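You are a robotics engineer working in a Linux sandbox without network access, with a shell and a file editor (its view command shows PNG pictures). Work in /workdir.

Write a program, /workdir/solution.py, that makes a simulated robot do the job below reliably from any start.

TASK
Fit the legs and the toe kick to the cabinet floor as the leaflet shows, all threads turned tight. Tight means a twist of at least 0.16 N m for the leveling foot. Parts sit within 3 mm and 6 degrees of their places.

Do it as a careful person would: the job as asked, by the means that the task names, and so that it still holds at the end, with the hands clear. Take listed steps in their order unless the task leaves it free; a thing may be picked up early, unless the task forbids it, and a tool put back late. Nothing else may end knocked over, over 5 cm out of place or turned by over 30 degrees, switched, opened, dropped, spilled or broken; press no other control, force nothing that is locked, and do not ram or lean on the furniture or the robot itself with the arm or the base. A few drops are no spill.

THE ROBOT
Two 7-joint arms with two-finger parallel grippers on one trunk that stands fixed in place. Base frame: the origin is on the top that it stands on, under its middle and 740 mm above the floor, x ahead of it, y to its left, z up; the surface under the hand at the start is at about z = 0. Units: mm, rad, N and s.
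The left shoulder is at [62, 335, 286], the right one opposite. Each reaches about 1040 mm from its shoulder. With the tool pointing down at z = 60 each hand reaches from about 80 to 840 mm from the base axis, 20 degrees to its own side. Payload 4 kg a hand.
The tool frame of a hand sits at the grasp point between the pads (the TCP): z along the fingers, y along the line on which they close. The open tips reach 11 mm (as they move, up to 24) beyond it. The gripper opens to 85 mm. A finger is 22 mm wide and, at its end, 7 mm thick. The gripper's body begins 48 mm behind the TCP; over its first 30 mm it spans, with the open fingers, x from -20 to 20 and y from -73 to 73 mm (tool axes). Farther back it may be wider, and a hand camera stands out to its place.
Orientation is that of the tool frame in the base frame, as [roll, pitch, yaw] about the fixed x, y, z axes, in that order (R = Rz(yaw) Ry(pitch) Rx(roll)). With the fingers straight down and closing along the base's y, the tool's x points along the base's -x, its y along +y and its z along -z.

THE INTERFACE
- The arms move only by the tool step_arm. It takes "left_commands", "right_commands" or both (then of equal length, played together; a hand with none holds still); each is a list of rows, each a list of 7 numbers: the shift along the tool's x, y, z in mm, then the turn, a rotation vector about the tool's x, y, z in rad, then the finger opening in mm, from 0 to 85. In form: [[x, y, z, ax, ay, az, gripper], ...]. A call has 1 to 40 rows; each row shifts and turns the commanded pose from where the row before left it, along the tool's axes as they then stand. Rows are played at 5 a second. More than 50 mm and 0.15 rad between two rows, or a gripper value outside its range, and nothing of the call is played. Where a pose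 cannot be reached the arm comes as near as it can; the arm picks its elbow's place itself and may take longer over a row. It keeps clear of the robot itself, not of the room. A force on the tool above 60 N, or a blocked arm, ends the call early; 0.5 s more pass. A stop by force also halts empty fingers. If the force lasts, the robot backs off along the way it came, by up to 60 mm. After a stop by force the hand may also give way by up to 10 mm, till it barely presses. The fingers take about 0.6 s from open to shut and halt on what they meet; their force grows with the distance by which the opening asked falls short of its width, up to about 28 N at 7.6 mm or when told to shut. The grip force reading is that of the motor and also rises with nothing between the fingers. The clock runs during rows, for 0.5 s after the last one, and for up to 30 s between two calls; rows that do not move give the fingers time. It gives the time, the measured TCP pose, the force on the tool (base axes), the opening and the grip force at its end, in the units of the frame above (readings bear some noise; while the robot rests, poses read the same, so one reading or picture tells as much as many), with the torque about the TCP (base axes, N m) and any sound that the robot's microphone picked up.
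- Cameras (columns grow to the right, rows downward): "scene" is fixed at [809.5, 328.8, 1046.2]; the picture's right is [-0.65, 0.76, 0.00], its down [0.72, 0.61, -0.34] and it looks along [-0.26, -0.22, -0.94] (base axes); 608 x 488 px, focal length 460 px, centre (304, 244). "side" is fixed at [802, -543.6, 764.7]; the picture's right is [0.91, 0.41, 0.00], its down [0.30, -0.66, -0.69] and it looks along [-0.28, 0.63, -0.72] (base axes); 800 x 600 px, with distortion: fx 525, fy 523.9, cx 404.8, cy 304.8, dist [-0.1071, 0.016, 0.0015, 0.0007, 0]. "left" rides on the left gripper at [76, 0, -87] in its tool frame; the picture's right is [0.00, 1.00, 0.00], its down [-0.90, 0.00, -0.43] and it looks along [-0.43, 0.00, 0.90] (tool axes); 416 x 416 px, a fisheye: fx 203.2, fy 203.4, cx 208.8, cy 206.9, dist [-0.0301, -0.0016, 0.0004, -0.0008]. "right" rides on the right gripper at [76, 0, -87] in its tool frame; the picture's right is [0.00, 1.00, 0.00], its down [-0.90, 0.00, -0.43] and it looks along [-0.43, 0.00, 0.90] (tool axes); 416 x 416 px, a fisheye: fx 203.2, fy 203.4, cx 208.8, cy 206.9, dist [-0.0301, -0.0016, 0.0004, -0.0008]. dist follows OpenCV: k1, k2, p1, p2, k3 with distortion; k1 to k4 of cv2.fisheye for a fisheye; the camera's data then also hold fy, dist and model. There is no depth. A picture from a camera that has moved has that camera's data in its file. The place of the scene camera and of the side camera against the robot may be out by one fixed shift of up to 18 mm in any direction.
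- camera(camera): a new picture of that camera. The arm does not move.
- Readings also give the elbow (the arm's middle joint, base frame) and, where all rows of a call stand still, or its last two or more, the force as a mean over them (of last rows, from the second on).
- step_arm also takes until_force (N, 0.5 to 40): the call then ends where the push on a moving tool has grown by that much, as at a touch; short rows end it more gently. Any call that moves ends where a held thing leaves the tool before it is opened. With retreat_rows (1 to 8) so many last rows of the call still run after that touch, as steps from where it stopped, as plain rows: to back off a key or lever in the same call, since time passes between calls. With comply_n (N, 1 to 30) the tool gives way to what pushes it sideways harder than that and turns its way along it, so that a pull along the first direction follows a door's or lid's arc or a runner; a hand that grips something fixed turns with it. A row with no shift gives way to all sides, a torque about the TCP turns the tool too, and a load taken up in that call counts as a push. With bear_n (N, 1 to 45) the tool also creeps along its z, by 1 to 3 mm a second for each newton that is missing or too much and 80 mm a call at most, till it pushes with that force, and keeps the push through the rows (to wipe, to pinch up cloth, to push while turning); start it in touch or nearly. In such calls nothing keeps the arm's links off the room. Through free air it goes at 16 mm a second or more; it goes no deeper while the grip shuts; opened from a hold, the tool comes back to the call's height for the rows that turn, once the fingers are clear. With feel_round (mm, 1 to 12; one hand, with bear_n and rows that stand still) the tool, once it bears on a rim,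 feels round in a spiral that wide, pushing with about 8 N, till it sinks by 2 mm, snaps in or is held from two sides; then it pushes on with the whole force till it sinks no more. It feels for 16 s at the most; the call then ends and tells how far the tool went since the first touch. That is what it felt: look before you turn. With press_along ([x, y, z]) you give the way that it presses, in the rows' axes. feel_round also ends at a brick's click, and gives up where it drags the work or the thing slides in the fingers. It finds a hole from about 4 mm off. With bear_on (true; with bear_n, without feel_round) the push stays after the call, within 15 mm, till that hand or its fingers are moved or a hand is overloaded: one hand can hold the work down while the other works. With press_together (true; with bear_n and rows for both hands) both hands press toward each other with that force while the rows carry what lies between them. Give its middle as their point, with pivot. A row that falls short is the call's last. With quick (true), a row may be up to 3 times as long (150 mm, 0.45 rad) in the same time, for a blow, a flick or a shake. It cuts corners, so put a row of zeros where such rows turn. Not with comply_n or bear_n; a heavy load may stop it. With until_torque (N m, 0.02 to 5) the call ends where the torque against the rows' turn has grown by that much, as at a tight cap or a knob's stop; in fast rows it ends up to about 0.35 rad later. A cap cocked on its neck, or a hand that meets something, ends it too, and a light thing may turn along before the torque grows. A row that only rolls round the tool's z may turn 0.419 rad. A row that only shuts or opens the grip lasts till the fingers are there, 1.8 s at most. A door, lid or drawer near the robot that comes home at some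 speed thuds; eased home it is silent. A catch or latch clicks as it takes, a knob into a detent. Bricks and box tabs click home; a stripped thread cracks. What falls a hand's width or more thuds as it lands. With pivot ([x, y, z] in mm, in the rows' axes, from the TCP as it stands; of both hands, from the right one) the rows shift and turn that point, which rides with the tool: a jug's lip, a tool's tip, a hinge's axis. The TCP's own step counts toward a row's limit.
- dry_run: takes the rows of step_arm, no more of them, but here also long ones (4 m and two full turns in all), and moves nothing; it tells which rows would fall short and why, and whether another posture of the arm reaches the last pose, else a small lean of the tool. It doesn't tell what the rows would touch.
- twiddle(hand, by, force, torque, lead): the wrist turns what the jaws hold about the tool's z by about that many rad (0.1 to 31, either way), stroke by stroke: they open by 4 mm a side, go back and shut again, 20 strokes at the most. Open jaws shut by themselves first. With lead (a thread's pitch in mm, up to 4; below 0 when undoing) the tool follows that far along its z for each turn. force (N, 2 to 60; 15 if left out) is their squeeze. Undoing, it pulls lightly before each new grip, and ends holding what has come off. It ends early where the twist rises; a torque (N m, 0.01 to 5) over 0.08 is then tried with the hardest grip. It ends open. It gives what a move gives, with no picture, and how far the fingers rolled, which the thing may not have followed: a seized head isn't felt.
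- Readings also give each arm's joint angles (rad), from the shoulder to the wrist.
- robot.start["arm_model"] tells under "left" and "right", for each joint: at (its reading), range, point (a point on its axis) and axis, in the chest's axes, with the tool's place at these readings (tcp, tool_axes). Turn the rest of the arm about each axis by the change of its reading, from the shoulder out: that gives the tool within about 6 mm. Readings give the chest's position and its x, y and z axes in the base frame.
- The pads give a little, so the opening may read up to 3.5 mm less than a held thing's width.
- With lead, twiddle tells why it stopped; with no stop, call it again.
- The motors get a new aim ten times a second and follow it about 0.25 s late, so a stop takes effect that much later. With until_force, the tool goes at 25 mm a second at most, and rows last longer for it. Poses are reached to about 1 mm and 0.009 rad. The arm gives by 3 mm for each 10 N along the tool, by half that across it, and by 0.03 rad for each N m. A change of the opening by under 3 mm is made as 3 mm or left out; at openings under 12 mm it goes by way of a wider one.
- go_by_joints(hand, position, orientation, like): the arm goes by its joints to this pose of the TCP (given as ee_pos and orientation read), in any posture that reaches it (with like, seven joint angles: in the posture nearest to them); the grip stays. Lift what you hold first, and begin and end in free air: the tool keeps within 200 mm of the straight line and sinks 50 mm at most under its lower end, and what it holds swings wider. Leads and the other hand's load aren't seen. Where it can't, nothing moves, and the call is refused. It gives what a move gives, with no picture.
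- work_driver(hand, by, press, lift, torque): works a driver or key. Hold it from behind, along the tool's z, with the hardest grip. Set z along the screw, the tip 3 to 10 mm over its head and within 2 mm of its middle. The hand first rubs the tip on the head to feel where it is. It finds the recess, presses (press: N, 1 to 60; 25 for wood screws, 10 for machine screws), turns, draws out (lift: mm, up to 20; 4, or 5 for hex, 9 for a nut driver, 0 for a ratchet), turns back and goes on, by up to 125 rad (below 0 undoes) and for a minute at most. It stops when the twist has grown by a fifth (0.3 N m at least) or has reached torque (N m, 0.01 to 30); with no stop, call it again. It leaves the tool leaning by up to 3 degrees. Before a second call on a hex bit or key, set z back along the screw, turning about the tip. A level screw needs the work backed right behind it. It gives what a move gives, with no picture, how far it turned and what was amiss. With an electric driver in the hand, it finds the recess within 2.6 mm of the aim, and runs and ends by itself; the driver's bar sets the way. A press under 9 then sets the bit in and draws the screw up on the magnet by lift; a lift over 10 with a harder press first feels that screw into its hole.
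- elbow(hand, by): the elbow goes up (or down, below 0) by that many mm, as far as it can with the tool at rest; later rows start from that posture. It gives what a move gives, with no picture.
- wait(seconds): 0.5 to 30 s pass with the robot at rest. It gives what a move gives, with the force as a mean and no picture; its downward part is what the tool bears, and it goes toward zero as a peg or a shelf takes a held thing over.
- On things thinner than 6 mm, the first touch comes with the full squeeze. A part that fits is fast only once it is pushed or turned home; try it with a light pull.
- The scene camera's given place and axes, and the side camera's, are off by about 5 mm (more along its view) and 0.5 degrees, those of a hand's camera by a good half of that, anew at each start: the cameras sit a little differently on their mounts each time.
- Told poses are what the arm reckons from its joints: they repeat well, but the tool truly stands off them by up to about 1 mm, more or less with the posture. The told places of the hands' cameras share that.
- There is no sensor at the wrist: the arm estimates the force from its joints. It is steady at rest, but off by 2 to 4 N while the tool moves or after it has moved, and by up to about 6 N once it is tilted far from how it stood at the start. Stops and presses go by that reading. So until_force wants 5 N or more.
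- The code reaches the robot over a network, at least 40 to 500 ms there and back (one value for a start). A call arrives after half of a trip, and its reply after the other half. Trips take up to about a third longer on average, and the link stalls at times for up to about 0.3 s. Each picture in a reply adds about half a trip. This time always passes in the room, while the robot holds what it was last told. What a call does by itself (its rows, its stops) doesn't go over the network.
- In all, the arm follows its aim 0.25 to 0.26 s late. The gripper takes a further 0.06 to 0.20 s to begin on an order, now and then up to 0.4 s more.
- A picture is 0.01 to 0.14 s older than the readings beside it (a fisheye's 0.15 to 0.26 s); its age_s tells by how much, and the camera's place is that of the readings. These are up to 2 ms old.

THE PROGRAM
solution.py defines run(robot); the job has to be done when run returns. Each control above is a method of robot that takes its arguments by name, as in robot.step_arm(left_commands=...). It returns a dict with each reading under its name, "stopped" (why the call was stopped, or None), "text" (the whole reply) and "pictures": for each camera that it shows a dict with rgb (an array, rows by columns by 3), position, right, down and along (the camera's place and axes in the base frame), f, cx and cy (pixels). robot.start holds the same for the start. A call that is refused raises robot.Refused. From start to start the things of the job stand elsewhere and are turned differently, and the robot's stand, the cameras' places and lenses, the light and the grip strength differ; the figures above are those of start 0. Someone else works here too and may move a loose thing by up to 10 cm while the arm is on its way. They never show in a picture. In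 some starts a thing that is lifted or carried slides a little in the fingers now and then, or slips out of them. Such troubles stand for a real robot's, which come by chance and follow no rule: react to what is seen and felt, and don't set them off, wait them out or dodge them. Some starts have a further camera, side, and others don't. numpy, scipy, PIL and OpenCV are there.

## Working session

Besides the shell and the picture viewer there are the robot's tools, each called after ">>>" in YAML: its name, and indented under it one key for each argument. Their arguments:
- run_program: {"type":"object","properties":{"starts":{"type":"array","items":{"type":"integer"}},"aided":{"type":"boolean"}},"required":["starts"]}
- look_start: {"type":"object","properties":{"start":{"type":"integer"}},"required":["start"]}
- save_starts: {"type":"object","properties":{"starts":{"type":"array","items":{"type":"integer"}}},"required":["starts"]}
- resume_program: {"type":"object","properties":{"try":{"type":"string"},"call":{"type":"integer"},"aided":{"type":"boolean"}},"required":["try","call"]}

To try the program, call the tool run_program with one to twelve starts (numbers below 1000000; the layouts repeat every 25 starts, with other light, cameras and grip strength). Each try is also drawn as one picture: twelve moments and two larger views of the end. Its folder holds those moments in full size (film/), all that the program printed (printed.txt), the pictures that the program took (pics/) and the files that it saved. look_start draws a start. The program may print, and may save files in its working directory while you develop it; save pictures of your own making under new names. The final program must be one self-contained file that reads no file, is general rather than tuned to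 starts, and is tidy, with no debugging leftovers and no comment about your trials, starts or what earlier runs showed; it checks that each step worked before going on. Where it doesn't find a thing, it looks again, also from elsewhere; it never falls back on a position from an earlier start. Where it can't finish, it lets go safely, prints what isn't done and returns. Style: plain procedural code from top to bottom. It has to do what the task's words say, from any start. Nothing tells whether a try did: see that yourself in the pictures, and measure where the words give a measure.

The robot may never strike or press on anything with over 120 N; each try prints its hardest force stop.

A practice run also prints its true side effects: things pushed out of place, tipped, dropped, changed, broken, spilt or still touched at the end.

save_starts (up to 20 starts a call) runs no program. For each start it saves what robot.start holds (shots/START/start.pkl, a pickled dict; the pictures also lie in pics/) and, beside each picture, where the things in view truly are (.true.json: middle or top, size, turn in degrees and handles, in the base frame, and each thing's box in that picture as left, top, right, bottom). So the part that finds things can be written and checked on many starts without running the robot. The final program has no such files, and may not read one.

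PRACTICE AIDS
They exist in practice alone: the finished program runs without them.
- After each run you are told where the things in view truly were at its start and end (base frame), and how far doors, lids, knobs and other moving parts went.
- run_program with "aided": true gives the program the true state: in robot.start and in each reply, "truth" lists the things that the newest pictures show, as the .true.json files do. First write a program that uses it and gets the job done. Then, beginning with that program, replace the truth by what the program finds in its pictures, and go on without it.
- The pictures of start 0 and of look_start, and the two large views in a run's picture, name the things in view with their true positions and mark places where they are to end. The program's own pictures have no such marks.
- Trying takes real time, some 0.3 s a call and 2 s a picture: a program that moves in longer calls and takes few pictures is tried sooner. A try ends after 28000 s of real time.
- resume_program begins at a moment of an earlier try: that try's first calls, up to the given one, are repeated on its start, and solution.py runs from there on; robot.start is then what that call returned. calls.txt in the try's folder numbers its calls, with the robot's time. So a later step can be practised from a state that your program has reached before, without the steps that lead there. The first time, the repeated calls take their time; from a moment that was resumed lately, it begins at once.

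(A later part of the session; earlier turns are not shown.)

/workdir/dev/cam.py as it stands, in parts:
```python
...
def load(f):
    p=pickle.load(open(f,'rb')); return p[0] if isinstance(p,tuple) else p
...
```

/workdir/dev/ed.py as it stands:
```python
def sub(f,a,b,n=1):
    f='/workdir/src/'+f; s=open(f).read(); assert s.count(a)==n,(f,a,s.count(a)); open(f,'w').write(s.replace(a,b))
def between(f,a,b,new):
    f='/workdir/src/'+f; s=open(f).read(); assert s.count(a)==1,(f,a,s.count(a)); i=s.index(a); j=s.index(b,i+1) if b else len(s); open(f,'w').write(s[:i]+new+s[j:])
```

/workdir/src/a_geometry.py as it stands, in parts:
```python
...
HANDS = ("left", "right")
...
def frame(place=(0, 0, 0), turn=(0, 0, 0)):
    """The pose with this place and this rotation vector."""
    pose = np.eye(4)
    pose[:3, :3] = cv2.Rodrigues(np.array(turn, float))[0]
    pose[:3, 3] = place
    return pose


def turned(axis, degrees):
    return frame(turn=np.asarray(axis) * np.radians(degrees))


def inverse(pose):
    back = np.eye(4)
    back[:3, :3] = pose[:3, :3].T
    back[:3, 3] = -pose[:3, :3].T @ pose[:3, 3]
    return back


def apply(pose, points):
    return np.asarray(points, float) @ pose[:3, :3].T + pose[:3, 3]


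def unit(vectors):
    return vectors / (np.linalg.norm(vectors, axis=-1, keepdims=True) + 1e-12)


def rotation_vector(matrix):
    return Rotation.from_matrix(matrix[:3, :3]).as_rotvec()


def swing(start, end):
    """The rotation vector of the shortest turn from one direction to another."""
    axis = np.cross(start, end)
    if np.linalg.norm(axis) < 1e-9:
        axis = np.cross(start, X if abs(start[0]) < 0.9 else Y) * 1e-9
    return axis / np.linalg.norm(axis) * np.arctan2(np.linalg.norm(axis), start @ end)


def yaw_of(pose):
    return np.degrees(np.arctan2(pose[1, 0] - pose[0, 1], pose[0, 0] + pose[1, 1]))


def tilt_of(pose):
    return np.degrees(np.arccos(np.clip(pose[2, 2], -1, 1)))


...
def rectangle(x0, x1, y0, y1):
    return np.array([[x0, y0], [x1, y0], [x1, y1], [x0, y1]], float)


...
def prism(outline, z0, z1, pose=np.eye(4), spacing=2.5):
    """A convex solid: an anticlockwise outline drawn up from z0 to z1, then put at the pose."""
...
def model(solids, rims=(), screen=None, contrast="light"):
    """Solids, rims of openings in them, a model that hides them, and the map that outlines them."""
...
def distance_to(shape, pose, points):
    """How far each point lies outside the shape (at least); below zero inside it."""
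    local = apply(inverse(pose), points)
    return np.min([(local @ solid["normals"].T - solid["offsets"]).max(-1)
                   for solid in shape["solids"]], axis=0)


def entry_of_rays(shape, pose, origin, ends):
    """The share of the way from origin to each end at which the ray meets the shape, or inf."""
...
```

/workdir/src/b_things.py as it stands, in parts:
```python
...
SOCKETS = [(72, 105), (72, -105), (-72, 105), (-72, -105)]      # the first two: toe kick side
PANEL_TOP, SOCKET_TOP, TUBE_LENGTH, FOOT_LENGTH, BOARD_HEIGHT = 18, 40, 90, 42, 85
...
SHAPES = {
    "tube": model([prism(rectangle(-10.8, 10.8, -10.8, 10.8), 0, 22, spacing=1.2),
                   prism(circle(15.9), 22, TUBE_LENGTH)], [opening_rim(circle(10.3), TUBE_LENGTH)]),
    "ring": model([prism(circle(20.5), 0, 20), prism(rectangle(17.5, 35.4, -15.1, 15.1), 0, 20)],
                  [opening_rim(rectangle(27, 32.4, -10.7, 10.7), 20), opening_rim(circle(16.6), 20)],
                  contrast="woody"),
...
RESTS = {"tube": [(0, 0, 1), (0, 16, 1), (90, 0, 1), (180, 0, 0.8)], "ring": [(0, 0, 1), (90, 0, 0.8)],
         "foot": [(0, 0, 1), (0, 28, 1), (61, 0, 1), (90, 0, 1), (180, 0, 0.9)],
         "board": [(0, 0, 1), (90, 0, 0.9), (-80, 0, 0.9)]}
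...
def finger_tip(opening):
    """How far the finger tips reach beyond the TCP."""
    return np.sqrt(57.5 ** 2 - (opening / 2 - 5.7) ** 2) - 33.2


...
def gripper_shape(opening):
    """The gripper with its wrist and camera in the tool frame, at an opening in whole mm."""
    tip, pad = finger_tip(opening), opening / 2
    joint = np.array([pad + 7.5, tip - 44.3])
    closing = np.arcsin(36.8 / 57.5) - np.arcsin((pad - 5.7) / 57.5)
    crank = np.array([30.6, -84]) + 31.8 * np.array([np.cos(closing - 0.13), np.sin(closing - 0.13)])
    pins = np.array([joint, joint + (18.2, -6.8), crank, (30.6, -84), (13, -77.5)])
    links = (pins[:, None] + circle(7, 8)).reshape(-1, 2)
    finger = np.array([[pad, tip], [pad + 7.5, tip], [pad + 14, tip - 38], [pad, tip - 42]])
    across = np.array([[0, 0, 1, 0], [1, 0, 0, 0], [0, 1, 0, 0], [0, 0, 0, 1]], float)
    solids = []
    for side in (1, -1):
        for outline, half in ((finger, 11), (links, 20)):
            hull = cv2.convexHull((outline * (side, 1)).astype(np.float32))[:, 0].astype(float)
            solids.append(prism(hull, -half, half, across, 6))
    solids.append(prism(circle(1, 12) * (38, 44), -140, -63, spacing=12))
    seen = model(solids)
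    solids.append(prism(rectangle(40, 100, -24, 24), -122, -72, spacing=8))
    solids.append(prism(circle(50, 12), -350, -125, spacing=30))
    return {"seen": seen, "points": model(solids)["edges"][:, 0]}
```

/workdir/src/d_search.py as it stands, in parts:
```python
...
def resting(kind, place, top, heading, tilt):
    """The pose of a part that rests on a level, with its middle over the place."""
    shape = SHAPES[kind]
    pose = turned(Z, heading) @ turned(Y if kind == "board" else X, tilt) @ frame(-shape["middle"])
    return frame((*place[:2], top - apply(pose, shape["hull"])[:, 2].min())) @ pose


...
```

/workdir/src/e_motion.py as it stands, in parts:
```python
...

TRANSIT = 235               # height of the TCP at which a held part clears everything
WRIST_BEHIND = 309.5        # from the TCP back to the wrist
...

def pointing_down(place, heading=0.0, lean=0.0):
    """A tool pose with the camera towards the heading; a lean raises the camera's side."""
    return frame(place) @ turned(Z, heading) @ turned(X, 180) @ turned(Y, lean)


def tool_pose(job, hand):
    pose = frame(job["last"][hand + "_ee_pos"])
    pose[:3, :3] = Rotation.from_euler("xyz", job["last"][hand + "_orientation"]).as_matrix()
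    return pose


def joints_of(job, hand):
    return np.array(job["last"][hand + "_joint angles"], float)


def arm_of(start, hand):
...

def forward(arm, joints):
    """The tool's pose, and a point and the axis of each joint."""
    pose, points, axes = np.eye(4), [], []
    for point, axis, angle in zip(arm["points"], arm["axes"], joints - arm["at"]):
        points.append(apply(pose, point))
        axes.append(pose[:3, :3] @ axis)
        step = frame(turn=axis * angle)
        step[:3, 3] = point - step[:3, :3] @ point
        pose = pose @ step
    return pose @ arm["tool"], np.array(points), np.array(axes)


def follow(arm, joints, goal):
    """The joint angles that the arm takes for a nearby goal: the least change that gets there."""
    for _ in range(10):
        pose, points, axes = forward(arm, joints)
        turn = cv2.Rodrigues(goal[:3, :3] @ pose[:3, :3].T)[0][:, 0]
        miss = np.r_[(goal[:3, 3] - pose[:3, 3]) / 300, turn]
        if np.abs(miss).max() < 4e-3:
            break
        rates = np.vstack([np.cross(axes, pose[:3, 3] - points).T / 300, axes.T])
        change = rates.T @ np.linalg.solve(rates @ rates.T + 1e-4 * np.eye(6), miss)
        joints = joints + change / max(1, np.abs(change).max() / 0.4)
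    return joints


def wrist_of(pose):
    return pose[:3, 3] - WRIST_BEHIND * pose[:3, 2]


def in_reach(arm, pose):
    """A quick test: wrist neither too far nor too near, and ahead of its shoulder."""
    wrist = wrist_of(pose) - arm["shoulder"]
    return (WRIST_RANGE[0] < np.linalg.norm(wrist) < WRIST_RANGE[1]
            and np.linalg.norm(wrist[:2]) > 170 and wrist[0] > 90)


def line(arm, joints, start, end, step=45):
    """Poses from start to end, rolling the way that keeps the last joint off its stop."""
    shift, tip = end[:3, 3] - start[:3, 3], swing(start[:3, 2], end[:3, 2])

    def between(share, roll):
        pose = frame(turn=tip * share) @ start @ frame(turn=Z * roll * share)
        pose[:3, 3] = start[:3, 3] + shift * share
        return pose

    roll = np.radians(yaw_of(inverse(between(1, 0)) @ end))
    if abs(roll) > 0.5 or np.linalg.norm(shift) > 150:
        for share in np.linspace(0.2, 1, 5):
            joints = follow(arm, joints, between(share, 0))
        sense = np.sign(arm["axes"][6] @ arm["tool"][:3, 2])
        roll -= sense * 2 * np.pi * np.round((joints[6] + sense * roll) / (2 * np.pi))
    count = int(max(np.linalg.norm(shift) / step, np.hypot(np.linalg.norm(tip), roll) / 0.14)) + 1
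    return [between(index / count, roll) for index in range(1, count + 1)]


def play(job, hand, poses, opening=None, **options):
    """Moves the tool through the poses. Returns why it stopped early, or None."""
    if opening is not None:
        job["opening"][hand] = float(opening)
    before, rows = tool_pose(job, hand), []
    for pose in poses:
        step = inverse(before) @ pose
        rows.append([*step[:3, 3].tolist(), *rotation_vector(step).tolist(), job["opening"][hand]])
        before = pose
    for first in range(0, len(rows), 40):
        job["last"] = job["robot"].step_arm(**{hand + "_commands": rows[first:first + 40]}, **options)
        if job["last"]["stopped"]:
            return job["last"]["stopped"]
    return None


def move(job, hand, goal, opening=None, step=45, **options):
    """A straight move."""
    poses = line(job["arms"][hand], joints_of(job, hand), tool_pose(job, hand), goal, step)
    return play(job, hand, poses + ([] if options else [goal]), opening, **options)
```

```bash
cd /workdir/dev; python3 - <<'E'
from ed import *
between('e_motion.py','TRANSIT =','def pointing_down','''UPPER_ARM, FOREARM, WRIST_BEHIND = 420.9, 314.3, 309.5
SIDE = {"left": 1, "right": -1}


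''')
between('e_motion.py','def wrist_of','def line(','''def strain(arm, poses):
    """How hard each pose is for the arm: 0 with ease, infinite near a stop or a singular posture."""
    along = poses[..., :3, 2]
    wrist = poses[..., :3, 3] - WRIST_BEHIND * along - arm["shoulder"]
    span, out = np.linalg.norm(wrist, axis=-1), unit(wrist * (1, 1, 0))
    opening = (UPPER_ARM ** 2 + span ** 2 - FOREARM ** 2) / (2 * UPPER_ARM * span)
    rise = (np.arcsin(wrist[..., 2] / span) + np.arccos(opening.clip(-1, 1)))[..., None]
    forearm = unit(wrist - UPPER_ARM * (np.cos(rise) * out + np.sin(rise) * Z))
    hinge = unit(np.cross(forearm, along))
    twist, bend, roll = (np.arccos((a * b).sum(-1).clip(-1, 1)) for a, b in (
        (hinge, np.cross(Z, out)), (forearm, along), (hinge, -poses[..., :3, 1])))
    shares = np.array([(value - easy) / (limit - easy) for value, easy, limit in (
        (span, 660, 716), (span, 350, 270), (rise[..., 0], 1.25, 1.45), (wrist[..., 0], 200, 110),
        (twist, 0.7, 1.5), (bend, 0.7, 0.35), (bend, 1.7, 1.92), (roll, 1.9, 2.6))]).clip(0)
    return np.where(shares.max(0) < 1, (shares ** 2).sum(0), np.inf)


''')
between('e_motion.py','def line(','def play(','''def line(arm, joints, start, end, step=45):
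    """Poses from start to end, rolling the way that keeps the last joint off its stop."""
    shift, tip = end[:3, 3] - start[:3, 3], swing(start[:3, 2], end[:3, 2])

    def between(share, roll):
        pose = frame(turn=tip * share) @ start @ frame(turn=Z * roll * share)
        pose[:3, 3] = start[:3, 3] + shift * share
        return pose

    roll = np.radians(yaw_of(inverse(between(1, 0)) @ end))
    if abs(roll) > 0.5 or np.linalg.norm(shift) > 150:
        for share in np.linspace(0.2, 1, 5):
            joints = follow(arm, joints, between(share, 0))
        roll -= 2 * np.pi * np.round((joints[6] + roll) / (2 * np.pi))
    count = int(max(np.linalg.norm(shift) / step, np.hypot(np.linalg.norm(tip), roll) / 0.14)) + 1
    return [between(index / count, roll) for index in range(1, count + 1)]


''')
sub('b_things.py','''    return {"seen": seen, "points": model(solids)["edges"][:, 0]}
''','''    solids.append(prism(rectangle(20, 80, -8, 8), -122, -72, spacing=15))
    return {"seen": seen, "whole": model(solids), "points": model(solids)["edges"][:, 0]}


SHAPES["gripper"] = gripper_shape(85)["whole"]
''')
E
cat > ../src/f_plans.py <<'E'


# ---------------------------------------------------------------- planning

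APPROACH = 60           # the straight last stretch to a grip, and the first one away from it
ABOVE_ALL = 150         # no part of the job stands as high as this
LEANS = (0, 10, 20, 30, 45, 60, 75, 90, 105, 120, 135)
# Ways to grip: the point between the pads, the width there, the camera's headings round the part,
# and how far the finger tips may reach past that point (the farther, the firmer).
HOLDS = {"tube": [((0, 0, 74), 32, range(0, 360, 15), (17, 12, 7))],
         "foot": [((0, 0, 35), 47.5, range(15, 360, 30), (9, 4.5, 2))],
         "ring": [((0, 0, 10), 41, (0, 180), (7, 4)), ((7.5, 0, 10), 56, (90, 270), (6.5, 4))],
         "board": [((0, 0, 67), 12, (90, 270), (19,))]}
# How far above its seat a part first meets what takes it.
TRAVEL_IN = {"tube": 22, "ring": 68, "foot": 16, "board": 15}


def shifted(poses, shift):
    poses = np.array(poses)
    poses[..., :3, 3] += shift
    return poses


def backed(poses, distance):
    """Tool poses drawn back along the fingers."""
    return shifted(poses, -distance * poses[..., :3, 2])


def obstacles(job, hand, *left_out):
    other = HANDS[1 - HANDS.index(hand)]
    return ([thing for thing in job["things"] if not any(thing is out for out in left_out)]
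            + [{"kind": "gripper", "pose": tool_pose(job, other)}])


def room(tool, opening, things, load=None):
    """How near the gripper, and the part that it holds, come to the table or a thing; 30 at most."""
    points = gripper_shape(int(opening))["points"]
    if load is not None:
        points = np.vstack([points, apply(load["held"], SHAPES[load["kind"]]["edges"][::3, 0])])
    points = apply(tool, points)
    least = min(30, points[:, 2].min())
    for thing in things:
        shape = SHAPES[thing["kind"]]
        near = np.linalg.norm(points - apply(thing["pose"], shape["middle"]), axis=1) < shape["radius"] + 30
        if near.any():
            least = min(least, distance_to(shape, thing["pose"], points[near]).min())
    return least


def route(job, hand, goal, opening, load=None):
    """The straight legs of a free way that the arm can follow to the goal, or None."""
    arm, start, things = job["arms"][hand], tool_pose(job, hand), obstacles(job, hand, load)
    ends = [(pose[:3, 3], room(pose, opening, things, load)) for pose in (start, goal)]
    hangs = 30 if load is None else max(30, -(apply(goal @ load["held"], SHAPES[load["kind"]]["hull"])
                                              - goal[:3, 3])[:, 2].min())
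    heights = [ABOVE_ALL + hangs + extra for extra in (0, -25, 40, -50)]
    heights.insert(0 if np.linalg.norm((goal - start)[:2, 3]) < 130 else 4, 0)
    hub = pointing_down((470, SIDE[hand] * 230, 0), -SIDE[hand] * 15)
    for stops, height in itertools.product(([start, goal], [start, hub, goal]), heights):
        if len(stops) == 3 and height == 0:
            continue
        corners = [shifted(pose, Z * max(0, height - pose[2, 3])) for pose in stops] + [goal]
        joints, before, legs, free = joints_of(job, hand), start, [], True
        for corner in corners:
            if not free or np.abs(corner - before).max() < 1e-6:
                continue
            legs.append(line(arm, joints, before, corner))
            before = corner
            for pose in legs[-1]:
                last, joints = joints, follow(arm, joints, pose)
                wanted = min([15] + [gap + 0.3 * np.linalg.norm(pose[:3, 3] - end) - 1 for end, gap in ends])
                spare = np.minimum(joints - arm["range"][:, 0], arm["range"][:, 1] - joints)
                free = (spare[3] > 0.04 and joints[3] > 0.3 and np.delete(spare, 3).min() > 0.08
                        and np.abs(joints - last).max() < 0.6 and room(pose, opening, things, load) > wanted)
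                if not free:
                    break
        if free:
            return legs
    return None


def viewpoints(job, hand, place, taken, part=None):
    """Tool poses from which the camera sees a place, best first, and not as the taken views do."""
    arm, things, start = job["arms"][hand], obstacles(job, hand), tool_pose(job, hand)
    options = list(itertools.product(range(0, 360, 20), (-30, -15, 0, 15, 30, 45), (115, 170)))
    poses = np.array([pointing_down(place, heading, lean) @ frame((0, 0, -distance))
                      for heading, lean, distance in options])
    eyes = poses[:, :3, :3] @ np.array([76, 0, -87]) + poses[:, :3, 3]
    costs = (strain(arm, poses) + [abs(lean + 10) / 40 + distance / 150 for _, lean, distance in options]
             + np.linalg.norm(poses[:, :3, :3] - start[:3, :3], axis=(1, 2)) / 4)
    for view in taken:
        costs += np.clip(unit(eyes - place) @ unit(view["camera"][:3, 3] - place) - 0.8, 0, 1) * 20
    screens = [(SHAPES[thing["kind"]], thing["pose"]) for thing in things
               if thing is not part or thing["kind"] == "board"]
    for index in np.argsort(costs)[:np.isfinite(costs).sum()]:
        if room(poses[index], 85, things) > 20 and all(
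                entry_of_rays(shape, pose, eyes[index], place[None])[0] > 0.95 for shape, pose in screens):
            yield poses[index]


@functools.lru_cache(maxsize=None)
def grips_of(kind):
    """All grips on a kind of part: the tool in the part's frame, the width, and a cost."""
    grips = []
    for point, width, headings, depths in HOLDS[kind]:
        for heading, depth, lean in itertools.product(headings, depths, {*LEANS, *(-a for a in LEANS)}):
            end_on = max(0, 1 - abs(lean - 25) / 22) if kind == "tube" else 0
            grips.append((pointing_down(point, heading, lean) @ frame((0, 0, depth - finger_tip(width))),
                          width, 0.6 * (1 - depth / depths[0]) + 1.5 * end_on + (width > 50)))
    return [np.array(column) for column in zip(*grips)]


def hover_over(tools, kind):
    """From where the camera sees both the held part and the place that takes it."""
    return shifted(tools, Z * (TRAVEL_IN[kind] + 35) - 30 * unit(tools[..., :3, 0] * (1, 1, 0)))


def lean_cost(tools, most):
    leans = np.degrees(np.arccos(np.clip(-tools[..., 2, 2], -1, 1)))
    return np.where(leans < most, leans / 45 + (leans / 45) ** 2, np.inf)


def free_opening(tools, width, part, things):
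    """The widest fitting opening with which the fingers can come to a grip and leave it, or None."""
    for opening in (width + 24, width + 12):
        if (room(tools, width, things) > 1.4 and all(
                room(backed(tools, back), opening, things) > 1.4 + back / 15
                and room(backed(tools, back), opening, [part]) > 1 for back in (0, 15, 35, APPROACH))):
            return opening
    return None


def plans(job, part, goals, hands=HANDS):
    """Ways to bring a part to one of the goals, best first. A goal is a pose and its cost."""
    kind, options = part["kind"], []
    grips, widths, grip_costs = grips_of(kind)
    ends, end_costs = np.array([pose for pose, _ in goals]), np.array([cost for _, cost in goals])
    for hand in hands:
        arm, takes = job["arms"][hand], part["pose"] @ grips
        costs = (grip_costs + lean_cost(takes, 62) + max(0, -SIDE[hand] * part["pose"][1, 3]) / 150
                 + np.max([strain(arm, poses) for poses in (
                     takes, backed(takes, APPROACH), shifted(takes, Z * 80))], axis=0))
        good = np.nonzero(np.isfinite(costs))[0]
        puts = ends[None] @ grips[good][:, None]
        totals = (costs[good][:, None] + end_costs + 1.5 * lean_cost(puts, 52)
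                  + np.max([strain(arm, poses) for poses in (
                      puts, backed(puts, APPROACH), hover_over(puts, kind))], axis=0))
        options += [(totals[row, end], hand, good[row], end) for row, end in np.argwhere(np.isfinite(totals))]
    openings = {}
    for cost, hand, grip, end in sorted(options):
        things, take, put = obstacles(job, hand, part), part["pose"] @ grips[grip], ends[end] @ grips[grip]
        if grip not in openings:
            openings[grip] = free_opening(take, widths[grip], part, things)
            if any(room(shifted(take, Z * up), widths[grip], things) < 1.4 for up in (25, 50, 80)):
                openings[grip] = None
        release = openings[grip] and free_opening(put, widths[grip], dict(part, pose=ends[end]), things)
        if release and all(room(shifted(put, Z * up), widths[grip], things) > 2.5 for up in (20, 45, 70)):
            yield {"hand": hand, "grip": grips[grip], "width": widths[grip], "opening": openings[grip],
                   "release": release, "goal": ends[end], "cost": cost}


def seat_of(job, kind, socket):
    """Where a part belongs. A foot's seat is where it stands in the bore, before it is turned."""
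    floor = job["floor"]["pose"]
    if kind == "board":
        return floor @ frame((115.3, 0, PANEL_TOP))
    return floor @ frame((*SOCKETS[socket], {"tube": PANEL_TOP, "ring": SOCKET_TOP, "foot": 92}[kind]))


def seat_goals(job, kind, socket):
    turns = {"tube": range(0, 360, 90), "foot": range(0, 360, 15)}.get(kind, [0])
    return [(seat_of(job, kind, socket) @ turned(Z, angle), 0) for angle in turns]


def rest_goals(job, part):
    """Poses on the panel's free middle from which a part is easier to take than it is now."""
    kind, goals = part["kind"], []
    for x, heading, (tilt, sunk, _) in itertools.product((0, -70, 70), range(0, 360, 30), RESTS[kind]):
        pose = resting(kind, apply(job["floor"]["pose"], (x, 0, 0)), PANEL_TOP, heading, tilt)
        if not sunk and 0 <= tilt < 180 and all(
                distance_to(SHAPES[thing["kind"]], thing["pose"], apply(pose, SHAPES[kind]["hull"])).min() > 8
                for thing in job["things"] if thing is not part and thing is not job["floor"]):
            goals.append((pose, tilt / 15 + abs(x) / 200))
    return goals
E
cat > t7.py <<'E'
from lib import *
import json
NM={'cabinet floor':'floor','foot rack':'rack','leg stand':'stand','cabinet leg leaflet':'leaflet','toe kick board':'board','leg tube':'tube','leveling foot':'foot','toe kick ring':'ring'}
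def world(s):
    st=pickle.load(open(f'/workdir/shots/{s}/start.pkl','rb')); T={}
    for f in glob.glob(f'/workdir/shots/{s}/pics/*.true.json'):
        for o in json.load(open(f))['things']: T[(o['name'],tuple(o['centre']))]=o
    things=[{'kind':'arm base','pose':frame((60,s*330,0))} for s in(1,-1)]
    rng=np.random.default_rng(s)
    for o in T.values():
        k=NM[o['name']]; c=np.array(o['centre']); tl=o.get('tilt',0)
        P=turned(Z,o['yaw']-90)
        if tl: P=turned(Z,rng.uniform(0,360))@turned(X,tl)@turned(Z,15 if k=='foot' else 0)
        P=frame(c)@P@frame(-SHAPES[k]['middle'])
        if k in('floor','rack','stand','leaflet'): P[2,3]=0
        things.append({'kind':k,'pose':P})
    job={'arms':{h:arm_of(st,h) for h in HANDS},'things':things,'floor':[t for t in things if t['kind']=='floor'][0],'last':{}}
    return job
def setpose(job,h,P,q):
    job['last'][h+'_ee_pos']=P[:3,3]; job['last'][h+'_orientation']=Rotation.from_matrix(P[:3,:3]).as_euler('xyz'); job['last'][h+'_joint angles']=q
def park(job,h):
    P=pointing_down((480,SIDE[h]*420,290)); setpose(job,h,P,follow(job['arms'][h],np.array([0,.5,0,1.4,0,1.25,0]),P))
def go(job,h,G,op,load=None,tag=''):
    legs=route(job,h,G,op,load) if op else [line(job['arms'][h],joints_of(job,h),tool_pose(job,h),G)]
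    if legs is None: print('      NO ROUTE',tag,tool_pose(job,h)[:3,3],G[:3,3],joints_of(job,h)); legs=[line(job['arms'][h],joints_of(job,h),tool_pose(job,h),G)]
    q=joints_of(job,h)
    for p in sum(legs,[]): q=follow(job['arms'][h],q,p)
    setpose(job,h,G,q)
def lean(P): return round(180-tilt_of(P))
if __name__=='__main__':
  for s in map(int,sys.argv[1:]):
    job=world(s); t=time.time(); out=f'{s}:'
    for kind,socks in (('tube',[0,2,1,3]),('ring',[1,0]),('foot',[1,3,0,2]),('board',[0])):
        out+=' | '+kind
        for so in socks:
          for attempt in range(4):
            for h in HANDS: park(job,h)
            parts=[p for p in job['things'] if p['kind']==kind and 'socket' not in p]
            opts=[(pl,p) for p in parts for pl in itertools.islice(plans(job,p,seat_goals(job,kind,so)),1)]; direct=bool(opts)
            if not opts: opts=[(pl,p) for p in parts for pl in itertools.islice(plans(job,p,rest_goals(job,p)),1)]
            if not opts: out+=' NONE'; break
            pl,p=min(opts,key=lambda o:o[0]['cost']); h=pl['hand']; take=p['pose']@pl['grip']; put=pl['goal']@pl['grip']
            taken=[]
            for i in range(2):
                place=apply(p['pose'],(-14,(105,-105)[i],52) if kind=='board' else SHAPES[kind]['middle'])
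                v=next(viewpoints(job,h,place,taken if kind!='board' else [],p),None)
                if v is None: print('      NO VIEW',kind,place); continue
                go(job,h,v,85,tag='look'); taken.append({'camera':v@frame((76,0,-87))})
            go(job,h,backed(take,60),pl['opening'],tag='pre'); go(job,h,take,0); p['held']=inverse(pl['grip'])
            go(job,h,shifted(take,Z*80),0); go(job,h,hover_over(put,kind) if kind!='board' else shifted(put,(12,0,40)),pl['width'],p,tag='hover '+kind); go(job,h,put,0); p['pose']=pl['goal']
            go(job,h,backed(put,60),0); j3=joints_of(job,h)[2]; go(job,h,pointing_down((480,SIDE[h]*420,290)),85,tag='park')
            out+=f" {h[0]}{lean(take)}>{lean(put)}"+('' if direct else f'(re{round(tilt_of(pl["goal"]))})')+(f'!j3={j3:.1f}' if abs(j3)>.6 else '')+('w' if pl['width']>50 else '')
            if direct:
                p['socket']=so
                if kind=='foot': p['pose']=shifted(p['pose'],-12*Z)
                break
    print(out,round(time.time()-t))
E
(python3 t7.py 0 1 2 3 4 > /tmp/a.txt 2>&1 &  python3 t7.py 11 12 19 20 24 > /tmp/b.txt 2>&1; wait); cat /tmp/a.txt /tmp/b.txt
```

```text
      NO ROUTE hover tube [ 644.   -323.    160.37] [436.13  77.27 155.37] [ 0.22  0.79  0.43  1.2  -0.32  1.22 -1.56]
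      NO ROUTE park [441.85 106.72 158.37] [ 480. -420.  290.] [ 1.36  0.99  1.17  1.24 -0.88  1.44 -5.19]
      NO ROUTE hover tube [ 465.   -315.    164.37] [570.7  -87.   155.37] [ 0.32  0.41  0.39  1.87 -0.2   0.9  -1.67]
      NO ROUTE park [600.15 -92.72 158.37] [ 480. -420.  290.] [ 0.94  1.09  1.35  1.19 -1.04  1.56 -6.27]
0: | tube r0>0 r0>0!j3=1.2 r0>0!j3=1.4 r0>0 | ring l0>0 l0>0 | foot l10>10 l0>0 l0>0 l20>20 | board l0>0 5
      NO ROUTE hover tube [ 676.   -230.    160.37] [406.63  34.49 155.37] [ 0.3   0.88  0.33  0.99 -0.26  1.31 -1.57]
      NO ROUTE park [421.18  60.73 158.37] [ 480. -420.  290.] [ 1.42  0.92  1.22  1.45 -0.87  1.37 -5.39]
      NO ROUTE hover tube [ 465.   -365.    164.37] [ 539.71 -139.47  155.37] [ 0.21  0.41  0.41  1.87 -0.21  0.9  -1.54]
      NO ROUTE park [ 568.82 -146.73  158.37] [ 480. -420.  290.] [ 0.97  1.05  1.43  1.41 -1.04  1.52 -6.14]
      NO ROUTE park [522.   -89.77 146.  ] [ 480. -420.  290.] [-0.13  0.92 -0.42  1.34 -0.42  1.25  2.11]
1: | tube r0>0 r0>0!j3=1.2 r0>0!j3=1.4 r45>45(re0) r0>0 | ring l0>0 l0>0 | foot l10>10 l0>0 l4>0 NONE | board l0>0 10
      NO ROUTE hover tube [ 420.   -302.    164.37] [358.18 114.2  155.37] [ 0.32  0.32  0.31  2.01 -0.13  0.84 -1.51]
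      NO ROUTE park [388.18 114.73 158.37] [ 480. -420.  290.] [ 1.51  0.98  1.27  1.36 -0.93  1.44 -6.55]
2: | tube r0>0 r0>0!j3=1.3 r0>0 r20>20 | ring l0>0 l0>0 | foot l0>0 l0>0 l0>0 r10>10!j3=-0.7 | board l10>10 4
      NO ROUTE hover tube [ 653.   -328.    160.37] [576.    34.02 155.37] [ 0.22  0.81  0.46  1.16 -0.35  1.24 -1.66]
      NO ROUTE park [591.    60.   158.37] [ 480. -420.  290.] [ 0.96  1.12  1.13  0.8  -0.95  1.6  -5.49]
      NO ROUTE hover tube [ 465.   -365.    164.37] [ 562.02 -142.24  155.37] [ 0.21  0.41  0.41  1.87 -0.2   0.9  -1.54]
      NO ROUTE park [ 591.   -150.    158.37] [ 480. -420.  290.] [ 0.92  1.07  1.41  1.33 -1.05  1.55 -6.18]
      NO ROUTE hover foot [218.   272.   127.39] [576.    34.02 190.39] [ 1.03  1.   -0.72  1.02  0.61  1.31  0.95]
      NO ROUTE park [591.    60.   199.39] [ 480. -420.  290.] [ 0.36  1.23 -1.48  0.64  1.29  1.79  6.31]
3: | tube r0>0!j3=1.1 r0>0 r0>0!j3=1.4 r10>10 | ring l10>10 l0>0 | foot l10>10 l0>0 r0>0!j3=-1.5 NONE | board l10>10 5
      NO ROUTE hover tube [ 641.   -238.    160.37] [429.02  58.   155.37] [ 0.32  0.79  0.35  1.18 -0.26  1.22 -1.48]
      NO ROUTE park [455.    73.   158.37] [ 480. -420.  290.] [ 1.36  1.03  1.32  1.31 -0.99  1.5  -5.9 ]
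      NO ROUTE hover tube [ 465.   -365.    164.37] [ 570.02 -129.24  155.37] [ 0.21  0.41  0.41  1.87 -0.21  0.9  -1.54]
      NO ROUTE park [ 599.   -137.    158.37] [ 480. -420.  290.] [ 0.91  1.08  1.4   1.28 -1.06  1.56 -6.22]
      NO ROUTE hover tube [ 400.   -378.    160.37] [ 429.02 -122.    155.37] [ 0.19  0.29  0.42  2.07 -0.16  0.81 -1.6 ]
      NO ROUTE park [ 455.   -137.    158.37] [ 480. -420.  290.] [ 1.26  0.94  1.5   1.79 -0.96  1.39 -6.36]
      NO ROUTE hover board [389.75 295.   186.8 ] [654.3 -32.  130.3] [-0.21  0.24 -0.37  2.04  0.11  0.88  1.35]
4: | tube r0>0 r0>0!j3=1.3 r0>0!j3=1.4 r0>0!j3=1.5 | ring l10>10 l0>0 | foot l12>10 l0>0 l5>0 l20>20 | board l0>0 6
      NO ROUTE hover tube [ 415.   -365.    164.37] [ 483.39 -129.67  155.37] [ 0.21  0.31  0.4   2.02 -0.16  0.84 -1.56]
      NO ROUTE park [ 512.62 -136.42  158.37] [ 480. -420.  290.] [ 1.11  0.97  1.42  1.6  -0.97  1.42 -6.11]
11: | tube r0>0 r0>0 r0>0!j3=1.4 r10>10 | ring l0>0 l0>0 | foot l0>0 l0>0 l0>0 r0>0 | board l10>10 4
      NO ROUTE hover tube [ 653.   -264.    160.37] [400.46 153.28 155.37] [ 0.3   0.82  0.39  1.13 -0.3   1.24 -1.58]
      NO ROUTE park [426.18 168.73 158.37] [ 480. -420.  290.] [ 1.39  1.1   1.28  1.05 -1.02  1.57 -6.15]
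12: | tube r10>10 r0>0!j3=1.3 r0>0 r10>10 | ring l0>0 l0>0 | foot l0>0 l0>0 l0>0 l0>0 | board l0>0 4
      NO ROUTE hover tube [ 655.   -233.    160.37] [546.02 109.   155.37] [ 0.33  0.83  0.38  1.1  -0.29  1.26 -1.67]
      NO ROUTE park [572.   124.   158.37] [ 480. -420.  290.] [ 0.96  1.18  1.13  0.58 -1.    1.68 -6.2 ]
      NO ROUTE hover tube [ 465.   -315.    164.37] [399.02 131.76 155.37] [ 0.32  0.41  0.39  1.87 -0.2   0.9  -1.67]
      NO ROUTE park [428.   124.   158.37] [ 480. -420.  290.] [ 1.43  1.09  1.37  1.22 -1.05  1.56 -6.8 ]
      NO ROUTE look [307. 286. 139.] [307. 286. 139.] [ 1.12  1.02 -0.19  0.76  0.17  1.38 -1.26]
      NO ROUTE pre [307. 286. 139.] [292.3  256.75  93.93] [ 1.36  1.03  0.52  0.78 -0.45  1.42 -4.83]
      NO ROUTE hover foot [299.27 270.63 115.97] [460.63  17.98 105.86] [  1.8    1.24   1.51   1.36  -1.39   1.38 -11.89]
      NO ROUTE park [504.11   0.9  111.35] [ 480. -420.  290.] [  1.05   1.31   1.58   1.35  -1.5    1.93 -24.96]
      NO ROUTE pre [505.17 -10.31 147.48] [449.87  28.37 104.16] [ 0.54  0.65  0.1   1.5  -0.39  0.95 -1.64]
      NO ROUTE hover foot [481.27  20.6  133.63] [444.83 107.17 188.73] [ 1.73  1.21  1.55  1.77 -1.07  0.93 -6.14]
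      NO ROUTE park [402.41 149.59 189.69] [ 480. -420.  290.] [  1.59   1.47   2.07   0.97  -1.23   1.9  -10.63]
19: | tube r0>0!j3=1.1 r0>0!j3=1.4 r10>10 r10>10 | ring l0>0 l0>0 | foot l0>0 l0>0 l0>32(re61)!j3=-0.6 l20>45 r15>20(re61)!j3=1.6 r33>30!j3=2.1 | board l0>0 7
      NO ROUTE hover tube [ 469.   -370.    164.37] [ 559.13 -129.    155.37] [ 0.21  0.42  0.43  1.86 -0.22  0.91 -1.6 ]
      NO ROUTE park [ 587.5  -138.77  158.37] [ 480. -420.  290.] [ 0.94  1.08  1.42  1.33 -1.06  1.56 -6.26]
      NO ROUTE hover board [385.75 296.08 186.8 ] [650.02 -37.04 130.3 ] [-0.2   0.23 -0.36  2.05  0.1   0.88  1.34]
20: | tube r0>0 r0>0 r0>0!j3=1.4 r10>10 | ring l10>10 l0>0 | foot l10>10 l0>0 l0>0 NONE | board l0>0 7
      NO ROUTE hover tube [ 463.   -477.    160.37] [444.   105.67 155.37] [-0.    0.47  0.49  1.8  -0.27  0.93 -1.44]
      NO ROUTE park [419.43 122.88 158.37] [ 480. -420.  290.] [ 1.29  0.86  0.83  1.24 -0.61  1.29 -4.24]
      NO ROUTE hover tube [ 415.   -315.    164.37] [516.38 -88.62 155.37] [ 0.34  0.31  0.37  2.03 -0.15  0.83 -1.71]
      NO ROUTE park [544.57 -98.88 158.37] [ 480. -420.  290.] [ 1.07  1.02  1.38  1.43 -1.    1.48 -6.35]
      NO ROUTE look [206.97 282.82 132.08] [206.97 282.82 132.08] [ 1.11  0.93 -0.23  1.02 -0.08  1.2  -1.57]
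      NO ROUTE pre [206.97 282.82 132.08] [191.42 291.03 106.29] [ 1.39  0.93  0.44  1.04 -0.63  1.31 -4.41]
      NO ROUTE hover foot [181.13 292.66 127.21] [431.19  97.64 190.21] [ 1.64  1.07  0.97  0.98 -0.97  1.51 -7.31]
      NO ROUTE park [414.11 134.27 198.29] [ 480. -420.  290.] [  1.47   1.22   1.68   1.02  -1.14   1.83 -10.91]
24: | tube r0>0 r0>0!j3=0.8 r0>0!j3=1.4 r20>20 | ring l0>0 l0>0 | foot l0>0 l0>0 l0>0 r10>10!j3=1.7 | board l10>10 4
```

```bash
cd /workdir/dev; python3 - <<'E'
from ed import *
between('e_motion.py','def forward(','def play(','''def forward(arm, joints):
    """The tool's pose at these joint angles."""
    pose = np.eye(4)
    for point, axis, angle in zip(arm["points"], arm["axes"], joints - arm["at"]):
        pose = pose @ frame(point, axis * angle) @ frame(-point)
    return pose @ arm["tool"]


def posture(arm, poses):
    """The joint angles for tool poses, with the elbow straight above the line to the wrist."""
    def dot(a, b):
        return (a * b).sum(-1)

    along, across = poses[..., :3, 2], -poses[..., :3, 1]
    wrist = poses[..., :3, 3] - WRIST_BEHIND * along - arm["shoulder"]
    span, out = np.linalg.norm(wrist, axis=-1), unit(wrist * (1, 1, 0))
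    rise = np.arcsin(wrist[..., 2] / span) + np.arccos(
        np.clip((UPPER_ARM ** 2 + span ** 2 - FOREARM ** 2) / (2 * UPPER_ARM * span), -1, 1))
    upper = np.cos(rise)[..., None] * out + np.sin(rise)[..., None] * Z
    fore, elbow_axis = unit(wrist - UPPER_ARM * upper), np.cross(Z, out)
    hinge = unit(np.cross(fore, along))
    return np.stack([-np.arctan2(out[..., 1], out[..., 0]), np.pi / 2 - rise, 0 * rise,
                     np.arccos(dot(upper, fore).clip(-1, 1)),
                     np.arctan2(dot(hinge, np.cross(fore, elbow_axis)), dot(hinge, elbow_axis)),
                     np.arccos(dot(fore, along).clip(-1, 1)),
                     np.arctan2(dot(across, np.cross(along, hinge)), dot(across, hinge))], axis=-1)


def strain(arm, poses):
    """How hard each pose is for the arm: 0 with ease, infinite near a stop or a singular posture."""
    angles = np.abs(posture(arm, poses))
    angles[..., 1] = posture(arm, poses)[..., 1]
    shares = np.array([(angles[..., joint] - easy) / (limit - easy) for joint, easy, limit in (
        (0, 0.8, 1.3), (1, 0.3, 0.1), (3, 0.9, 0.45), (3, 2.1, 2.42), (4, 0.7, 1.5),
        (5, 0.7, 0.35), (5, 1.7, 1.92), (6, 1.2, 2.7))]).clip(0)
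    return np.where(shares.max(0) < 1, (shares ** 2).sum(0), np.inf)


def line(start, end, step):
    """Evenly spaced poses from start to end."""
    shift, turn = end[:3, 3] - start[:3, 3], rotation_vector(end @ inverse(start))
    count = int(max(np.linalg.norm(shift) / step, np.linalg.norm(turn) / 0.12)) + 1
    return [frame(start[:3, 3] + shift * share, turn * share) @ frame(-start[:3, 3]) @ start
            for share in np.arange(1, count + 1) / count]


''')
between('e_motion.py','def move(',None,'''def move(job, hand, goal, opening=None, step=30, **options):
    """A straight move."""
    return play(job, hand, line(tool_pose(job, hand), goal, step) + ([] if options else [goal]),
                opening, **options)


def swing_to(job, hand, goal):
    """A move by the joints, through free air. Returns why it failed, or None."""
    try:
        job["last"] = job["robot"].go_by_joints(
            hand=hand, position=goal[:3, 3].tolist(), like=posture(job["arms"][hand], goal).tolist(),
            orientation=Rotation.from_matrix(goal[:3, :3]).as_euler("xyz").tolist())
    except job["robot"].Refused as refusal:
        return f"refused: {refusal}"
    return job["last"]["stopped"]
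''')
between('f_plans.py','def route(','def viewpoints(','''def raised(arm, pose, height):
    """The pose lifted towards a height, as far as the arm gets with ease."""
    poses = np.array([shifted(pose, Z * up) for up in np.linspace(0, max(0, height - pose[2, 3]), 8)])
    return poses[max([0, *np.nonzero(np.isfinite(strain(arm, poses)))[0]])]


def routes(job, hand, goal, opening, load=None):
    """Free ways to a goal: the poses between which the arm goes by its joints, high enough for it."""
    arm, start, things = job["arms"][hand], tool_pose(job, hand), obstacles(job, hand, load)
    hangs = 30 if load is None else SHAPES[load["kind"]]["radius"] * (2 if load["kind"] != "board" else 0.6)
    heights = [ABOVE_ALL + hangs + extra for extra in (0, 40, -30, 90)]
    if np.linalg.norm((goal - start)[:2, 3]) < 130:
        heights = [0, max(start[2, 3], goal[2, 3]) + 30] + heights
    hub = pointing_down((480, SIDE[hand] * 250, 240))
    for between, height in itertools.product(([], [hub]), heights):
        corners = [raised(arm, pose, height) for pose in [start, *between, goal]]
        joints = posture(arm, np.array(corners))
        joints[0] += joints_of(job, hand) - posture(arm, start)
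        swept = (forward(arm, angles) for first, last in zip(joints, joints[1:])
                 for angles in np.linspace(first, last, int(np.abs(last - first).max() / 0.07) + 2))
        if (all(room(pose, opening, things, load) > 15 for pose in swept)
                and all(room(pose, opening, things, load) > min(5, room(end, opening, things, load) - 1)
                        for end, corner in ((start, corners[0]), (goal, corners[-1]))
                        for pose in line(end, corner, 20))):
            yield corners


''')
s=open('t7.py').read()
a=s.index('def park'); b=s.index('def lean')
s=s[:a]+'''def park(job,h):
    P=pointing_down((480,SIDE[h]*420,290)); setpose(job,h,P,posture(job['arms'][h],P)); assert np.abs(forward(job['arms'][h],joints_of(job,h))-P).max()<8
def go(job,h,G,op,load=None,tag=''):
    if op and next(routes(job,h,G,op,load),None) is None: print('      NO ROUTE',tag,tool_pose(job,h)[:3,3],G[:3,3],joints_of(job,h))
    q=posture(job['arms'][h],G); assert np.abs(forward(job['arms'][h],q)-G).max()<12 or not np.isfinite(strain(job['arms'][h],G)),(q,G)
    setpose(job,h,G,q)
'''+s[b:]
open('t7.py','w').write(s)
E
(python3 t7.py 0 1 2 3 4 5 6 7 8 9 10 11 12 > /tmp/a.txt 2>&1 &  python3 t7.py 13 14 15 16 17 18 19 20 21 22 23 24 > /tmp/b.txt 2>&1; wait); cat /tmp/a.txt /tmp/b.txt
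```

```text
Traceback (most recent call last):
  File "/workdir/dev/t7.py", line 35, in <module>
    for h in HANDS: park(job,h)
                    ~~~~^^^^^^^
  File "/workdir/dev/t7.py", line 22, in park
    P=pointing_down((480,SIDE[h]*420,290)); setpose(job,h,P,posture(job['arms'][h],P)); assert np.abs(forward(job['arms'][h],joints_of(job,h))-P).max()<8
                                                                                               ^^^^^^^^^^^^^^^^^^^^^^^^^^^^^^^^^^^^^^^^^^^^^^^^^^^^^^^^^^
AssertionError
Traceback (most recent call last):
  File "/workdir/dev/t7.py", line 35, in <module>
    for h in HANDS: park(job,h)
                    ~~~~^^^^^^^
  File "/workdir/dev/t7.py", line 22, in park
    P=pointing_down((480,SIDE[h]*420,290)); setpose(job,h,P,posture(job['arms'][h],P)); assert np.abs(forward(job['arms'][h],joints_of(job,h))-P).max()<8
                                                                                               ^^^^^^^^^^^^^^^^^^^^^^^^^^^^^^^^^^^^^^^^^^^^^^^^^^^^^^^^^^
AssertionError
```

```bash
cd /workdir/dev; python3 - <<'E'
from t7 import *
job=world(0)
for h in HANDS:
  a=job['arms'][h]
  for P in (pointing_down((480,SIDE[h]*420,290)),pointing_down((480,0,100),70,20),pointing_down((380,0,100),-50,-30)):
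    q=posture(a,P); print(q,forward(a,q)[:3,3],np.degrees(rotation_vector(inverse(P)@forward(a,q))))
  print(forward(a,np.zeros(7))[:3],a['shoulder'])
E
```

```text
[-0.21  0.31  0.    1.54 -0.    1.29  0.21] [480.24 418.54 289.92] [-0.01  0.    0.01]
[ 0.84  0.84  0.    1.32  0.33  1.17 -2.22] [478.83  -0.89  99.81] [-0.   -0.    0.01]
[0.82 0.96 0.   1.15 0.03 1.56 0.05] [378.85  -0.94  99.94] [0.   0.   0.01]
[[  -1.     -0.      0.     60.13]
 [   0.     -1.      0.    328.8 ]
 [   0.      0.      1.   1330.6 ]] [ 60.07 330.09 285.9 ]
[ 0.21  0.31  0.    1.54 -0.    1.29 -0.21] [ 479.85 -238.61  289.92] [ 0.   -0.    0.02]
[-0.54  0.62  0.    1.82  0.48  0.48 -1.09] [ 480.55 -658.81   99.84] [-47.89  -0.   131.57]
[-0.47  0.69  0.    1.76  0.65  0.94  0.88] [ 380.43 -658.62   99.74] [-49.99  -0.   -86.59]
[[  -1.     -0.      0.     59.77]
 [   0.     -1.     -0.   -328.63]
 [   0.     -0.      1.   1330.47]] [  59.93 -329.91  285.9 ]
```

```bash
cd /workdir/dev; python3 - <<'E'
from t7 import *
for s in (0,5):
  job=world(s)
  for h in HANDS:
    a=job['arms'][h]; pose=np.eye(4); L=[]
    for point,axis,angle in zip(a['points'],a['axes'],-a['at']):
        L.append(pose[:3,:3]@axis); pose=pose@frame(point,axis*angle)@frame(-point)
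    print(h,np.array(L).round(1).tolist())
E
```

```text
left [[0.0, 0.0, -1.0], [0.0, 1.0, 0.0], [-0.0, 0.0, 1.0], [0.0, 1.0, -0.0], [-0.0, 0.0, 1.0], [0.0, 1.0, -0.0], [0.0, 0.0, 1.0]]
right [[0.0, 0.0, 1.0], [0.0, 1.0, 0.0], [-0.0, 0.0, -1.0], [0.0, 1.0, 0.0], [0.0, 0.0, -1.0], [0.0, 1.0, 0.0], [-0.0, 0.0, -1.0]]
left [[0.0, 0.0, -1.0], [-0.0, 1.0, 0.0], [0.0, -0.0, 1.0], [0.0, 1.0, 0.0], [-0.0, -0.0, 1.0], [0.0, 1.0, 0.0], [-0.0, -0.0, 1.0]]
right [[0.0, 0.0, 1.0], [-0.0, 1.0, 0.0], [-0.0, -0.0, -1.0], [-0.0, 1.0, 0.0], [0.0, -0.0, -1.0], [-0.0, 1.0, -0.0], [0.0, -0.0, -1.0]]
```

```bash
cd /workdir/dev; python3 - <<'E'
from ed import *
sub('e_motion.py','''    return np.stack([-np.arctan2(out''','''    side = np.sign(arm["shoulder"][1])
    return np.stack([-side * np.arctan2(out''')
sub('e_motion.py','''                     np.arctan2(dot(hinge''','''                     side * np.arctan2(dot(hinge''')
sub('e_motion.py','''                     np.arctan2(dot(across''','''                     side * np.arctan2(dot(across''')
E
(python3 t7.py 0 1 2 3 4 5 6 7 8 9 10 11 12 > /tmp/a.txt 2>&1 &  python3 t7.py 13 14 15 16 17 18 19 20 21 22 23 24 > /tmp/b.txt 2>&1; wait); cat /tmp/a.txt /tmp/b.txt
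```

```text
0: | tube r0>0 r0>0 r0>0 r10>10 | ring l0>0 l0>0 | foot l10>10 l0>0 l0>0 l20>20 | board l0>0 4
1: | tube r0>0 r0>0 r0>0 r45>45 | ring l0>0 l0>0 | foot l10>10 l0>0 l4>0 NONE | board l0>0 8
2: | tube r0>0 r0>0 r10>10 r20>20 | ring l0>0 l0>0 | foot l0>0 l0>0 l0>0 l30>30 | board l0>0 3
      NO ROUTE hover board [389.75 295.   186.8 ] [646.3 -45.  130.3] [ 0.11  0.21  0.    2.05 -0.    0.88  1.46]
3: | tube r0>0 r0>0 r0>0 r10>10 | ring l10>10 l0>0 | foot l10>10 l0>0 l20>20 l41>13(re61) r20>45 | board l0>0 5
      NO ROUTE hover board [389.75 295.   186.8 ] [654.3 -32.  130.3] [ 0.11  0.21  0.    2.05 -0.    0.88  1.47]
4: | tube r0>0 r0>0 r0>0 r0>0 | ring l10>10 l0>0 | foot l12>10 l0>0 l5>0 l20>20 | board l0>0 4
5: | tube r0>0 r0>0 r0>0 r10>10 | ring l10>10 l0>0 | foot l10>10 l0>0 l0>0 l20>20 | board l0>0 4
6: | tube r0>0 r0>0 r0>0 r10>10 | ring l0>0 l0>0 | foot l0>0 l0>0 l0>0 l0>0 | board l0>0 4
7: | tube r0>0 r0>0 r0>0 r10>10 | ring l0>0 l0>0 | foot l10>10 l0>0 l0>0 l0>0 | board l0>0 3
8: | tube r0>0 r0>0 r0>0 r10>10 | ring l0>0 l0>0 | foot l5>10 l0>0 l0>0 l10>10 | board l0>0 4
9: | tube l0>0 r0>0 r0>0 r0>0 | ring l0>0 l0>0 | foot l0>0 l0>0 l0>0 l0>0 | board l0>0 4
10: | tube r0>0 r0>0 r0>0 r0>0 | ring l0>0 l0>0 | foot l10>10 l0>0 l0>0 l4>0 | board l0>0 3
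11: | tube r0>0 r0>0 r0>0 r10>10 | ring l0>0 l0>0 | foot l0>0 l0>0 l0>0 r10>10 | board l0>0 4
12: | tube r10>10 r0>0 r0>0 r10>10 | ring l0>0 l0>0 | foot l0>0 l0>0 l0>0 l0>0 | board l0>0 4
13: | tube r0>0 r0>0 r0>0 r0>0 | ring l0>0 l0>0 | foot l10>10 l0>0 l0>0 l0>0 | board l0>0 5
14: | tube r0>0 r0>0 r0>0 l10>10 | ring l0>0 l0>0 | foot l10>10 l0>0 l0>0 r15>20(re61) r33>30 | board l0>0 4
15: | tube r0>0 r0>0 r0>0 r10>10 | ring l0>0 l0>0 | foot l10>10 l0>0 l0>0 l0>0 | board l0>0 3
16: | tube r0>0 r0>0 r0>0 r10>10 | ring l0>0 l0>0 | foot l10>10 l0>0 l0>0 l0>0 | board l0>0 3
      NO ROUTE hover board [389.75 295.   186.8 ] [639.14 -47.03 130.3 ] [ 0.11  0.21  0.    2.05 -0.    0.88  1.47]
17: | tube r0>0 r0>0 r0>0 r10>10 | ring l10>10 l0>0 | foot l10>10 l0>0 l0>0 l0>0 | board l0>0 3
18: | tube r0>0 r0>0 r0>0 r20>20 | ring l10>10 l0>0 | foot l10>10 l0>0 l0>0 l0>0 | board l0>0 3
19: | tube r0>0 r0>0 r10>10 r10>10 | ring l0>0 l0>0 | foot l0>0 l0>0 l15>20(re61) r20>45 r15>20(re61) r33>30 | board l0>0 4
      NO ROUTE hover board [385.75 296.08 186.8 ] [650.02 -37.04 130.3 ] [ 0.1   0.21  0.    2.06 -0.    0.88  1.45]
20: | tube r0>0 r0>0 r0>0 r10>10 | ring l10>10 l0>0 | foot l10>10 l0>0 l0>0 NONE | board l0>0 8
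21: | tube r0>0 r0>0 r0>0 l10>10 | ring l0>0 l0>0 | foot l10>10 l0>0 l0>0 l0>0 | board l0>0 3
22: | tube r0>0 r0>0 r0>0 r0>0 | ring l0>0 l0>0 | foot l10>10 l0>0 l0>0 l20>20 | board l0>0 4
23: | tube r10>10 r0>0 r0>0 r0>0 | ring l0>0 l0>0 | foot l0>0 l0>0 l0>0 l0>0 | board l0>0 4
24: | tube r0>0 r0>0 r0>0 r20>20 | ring l0>0 l0>0 | foot l0>0 l0>0 l0>0 r10>10 | board l0>0 4
```

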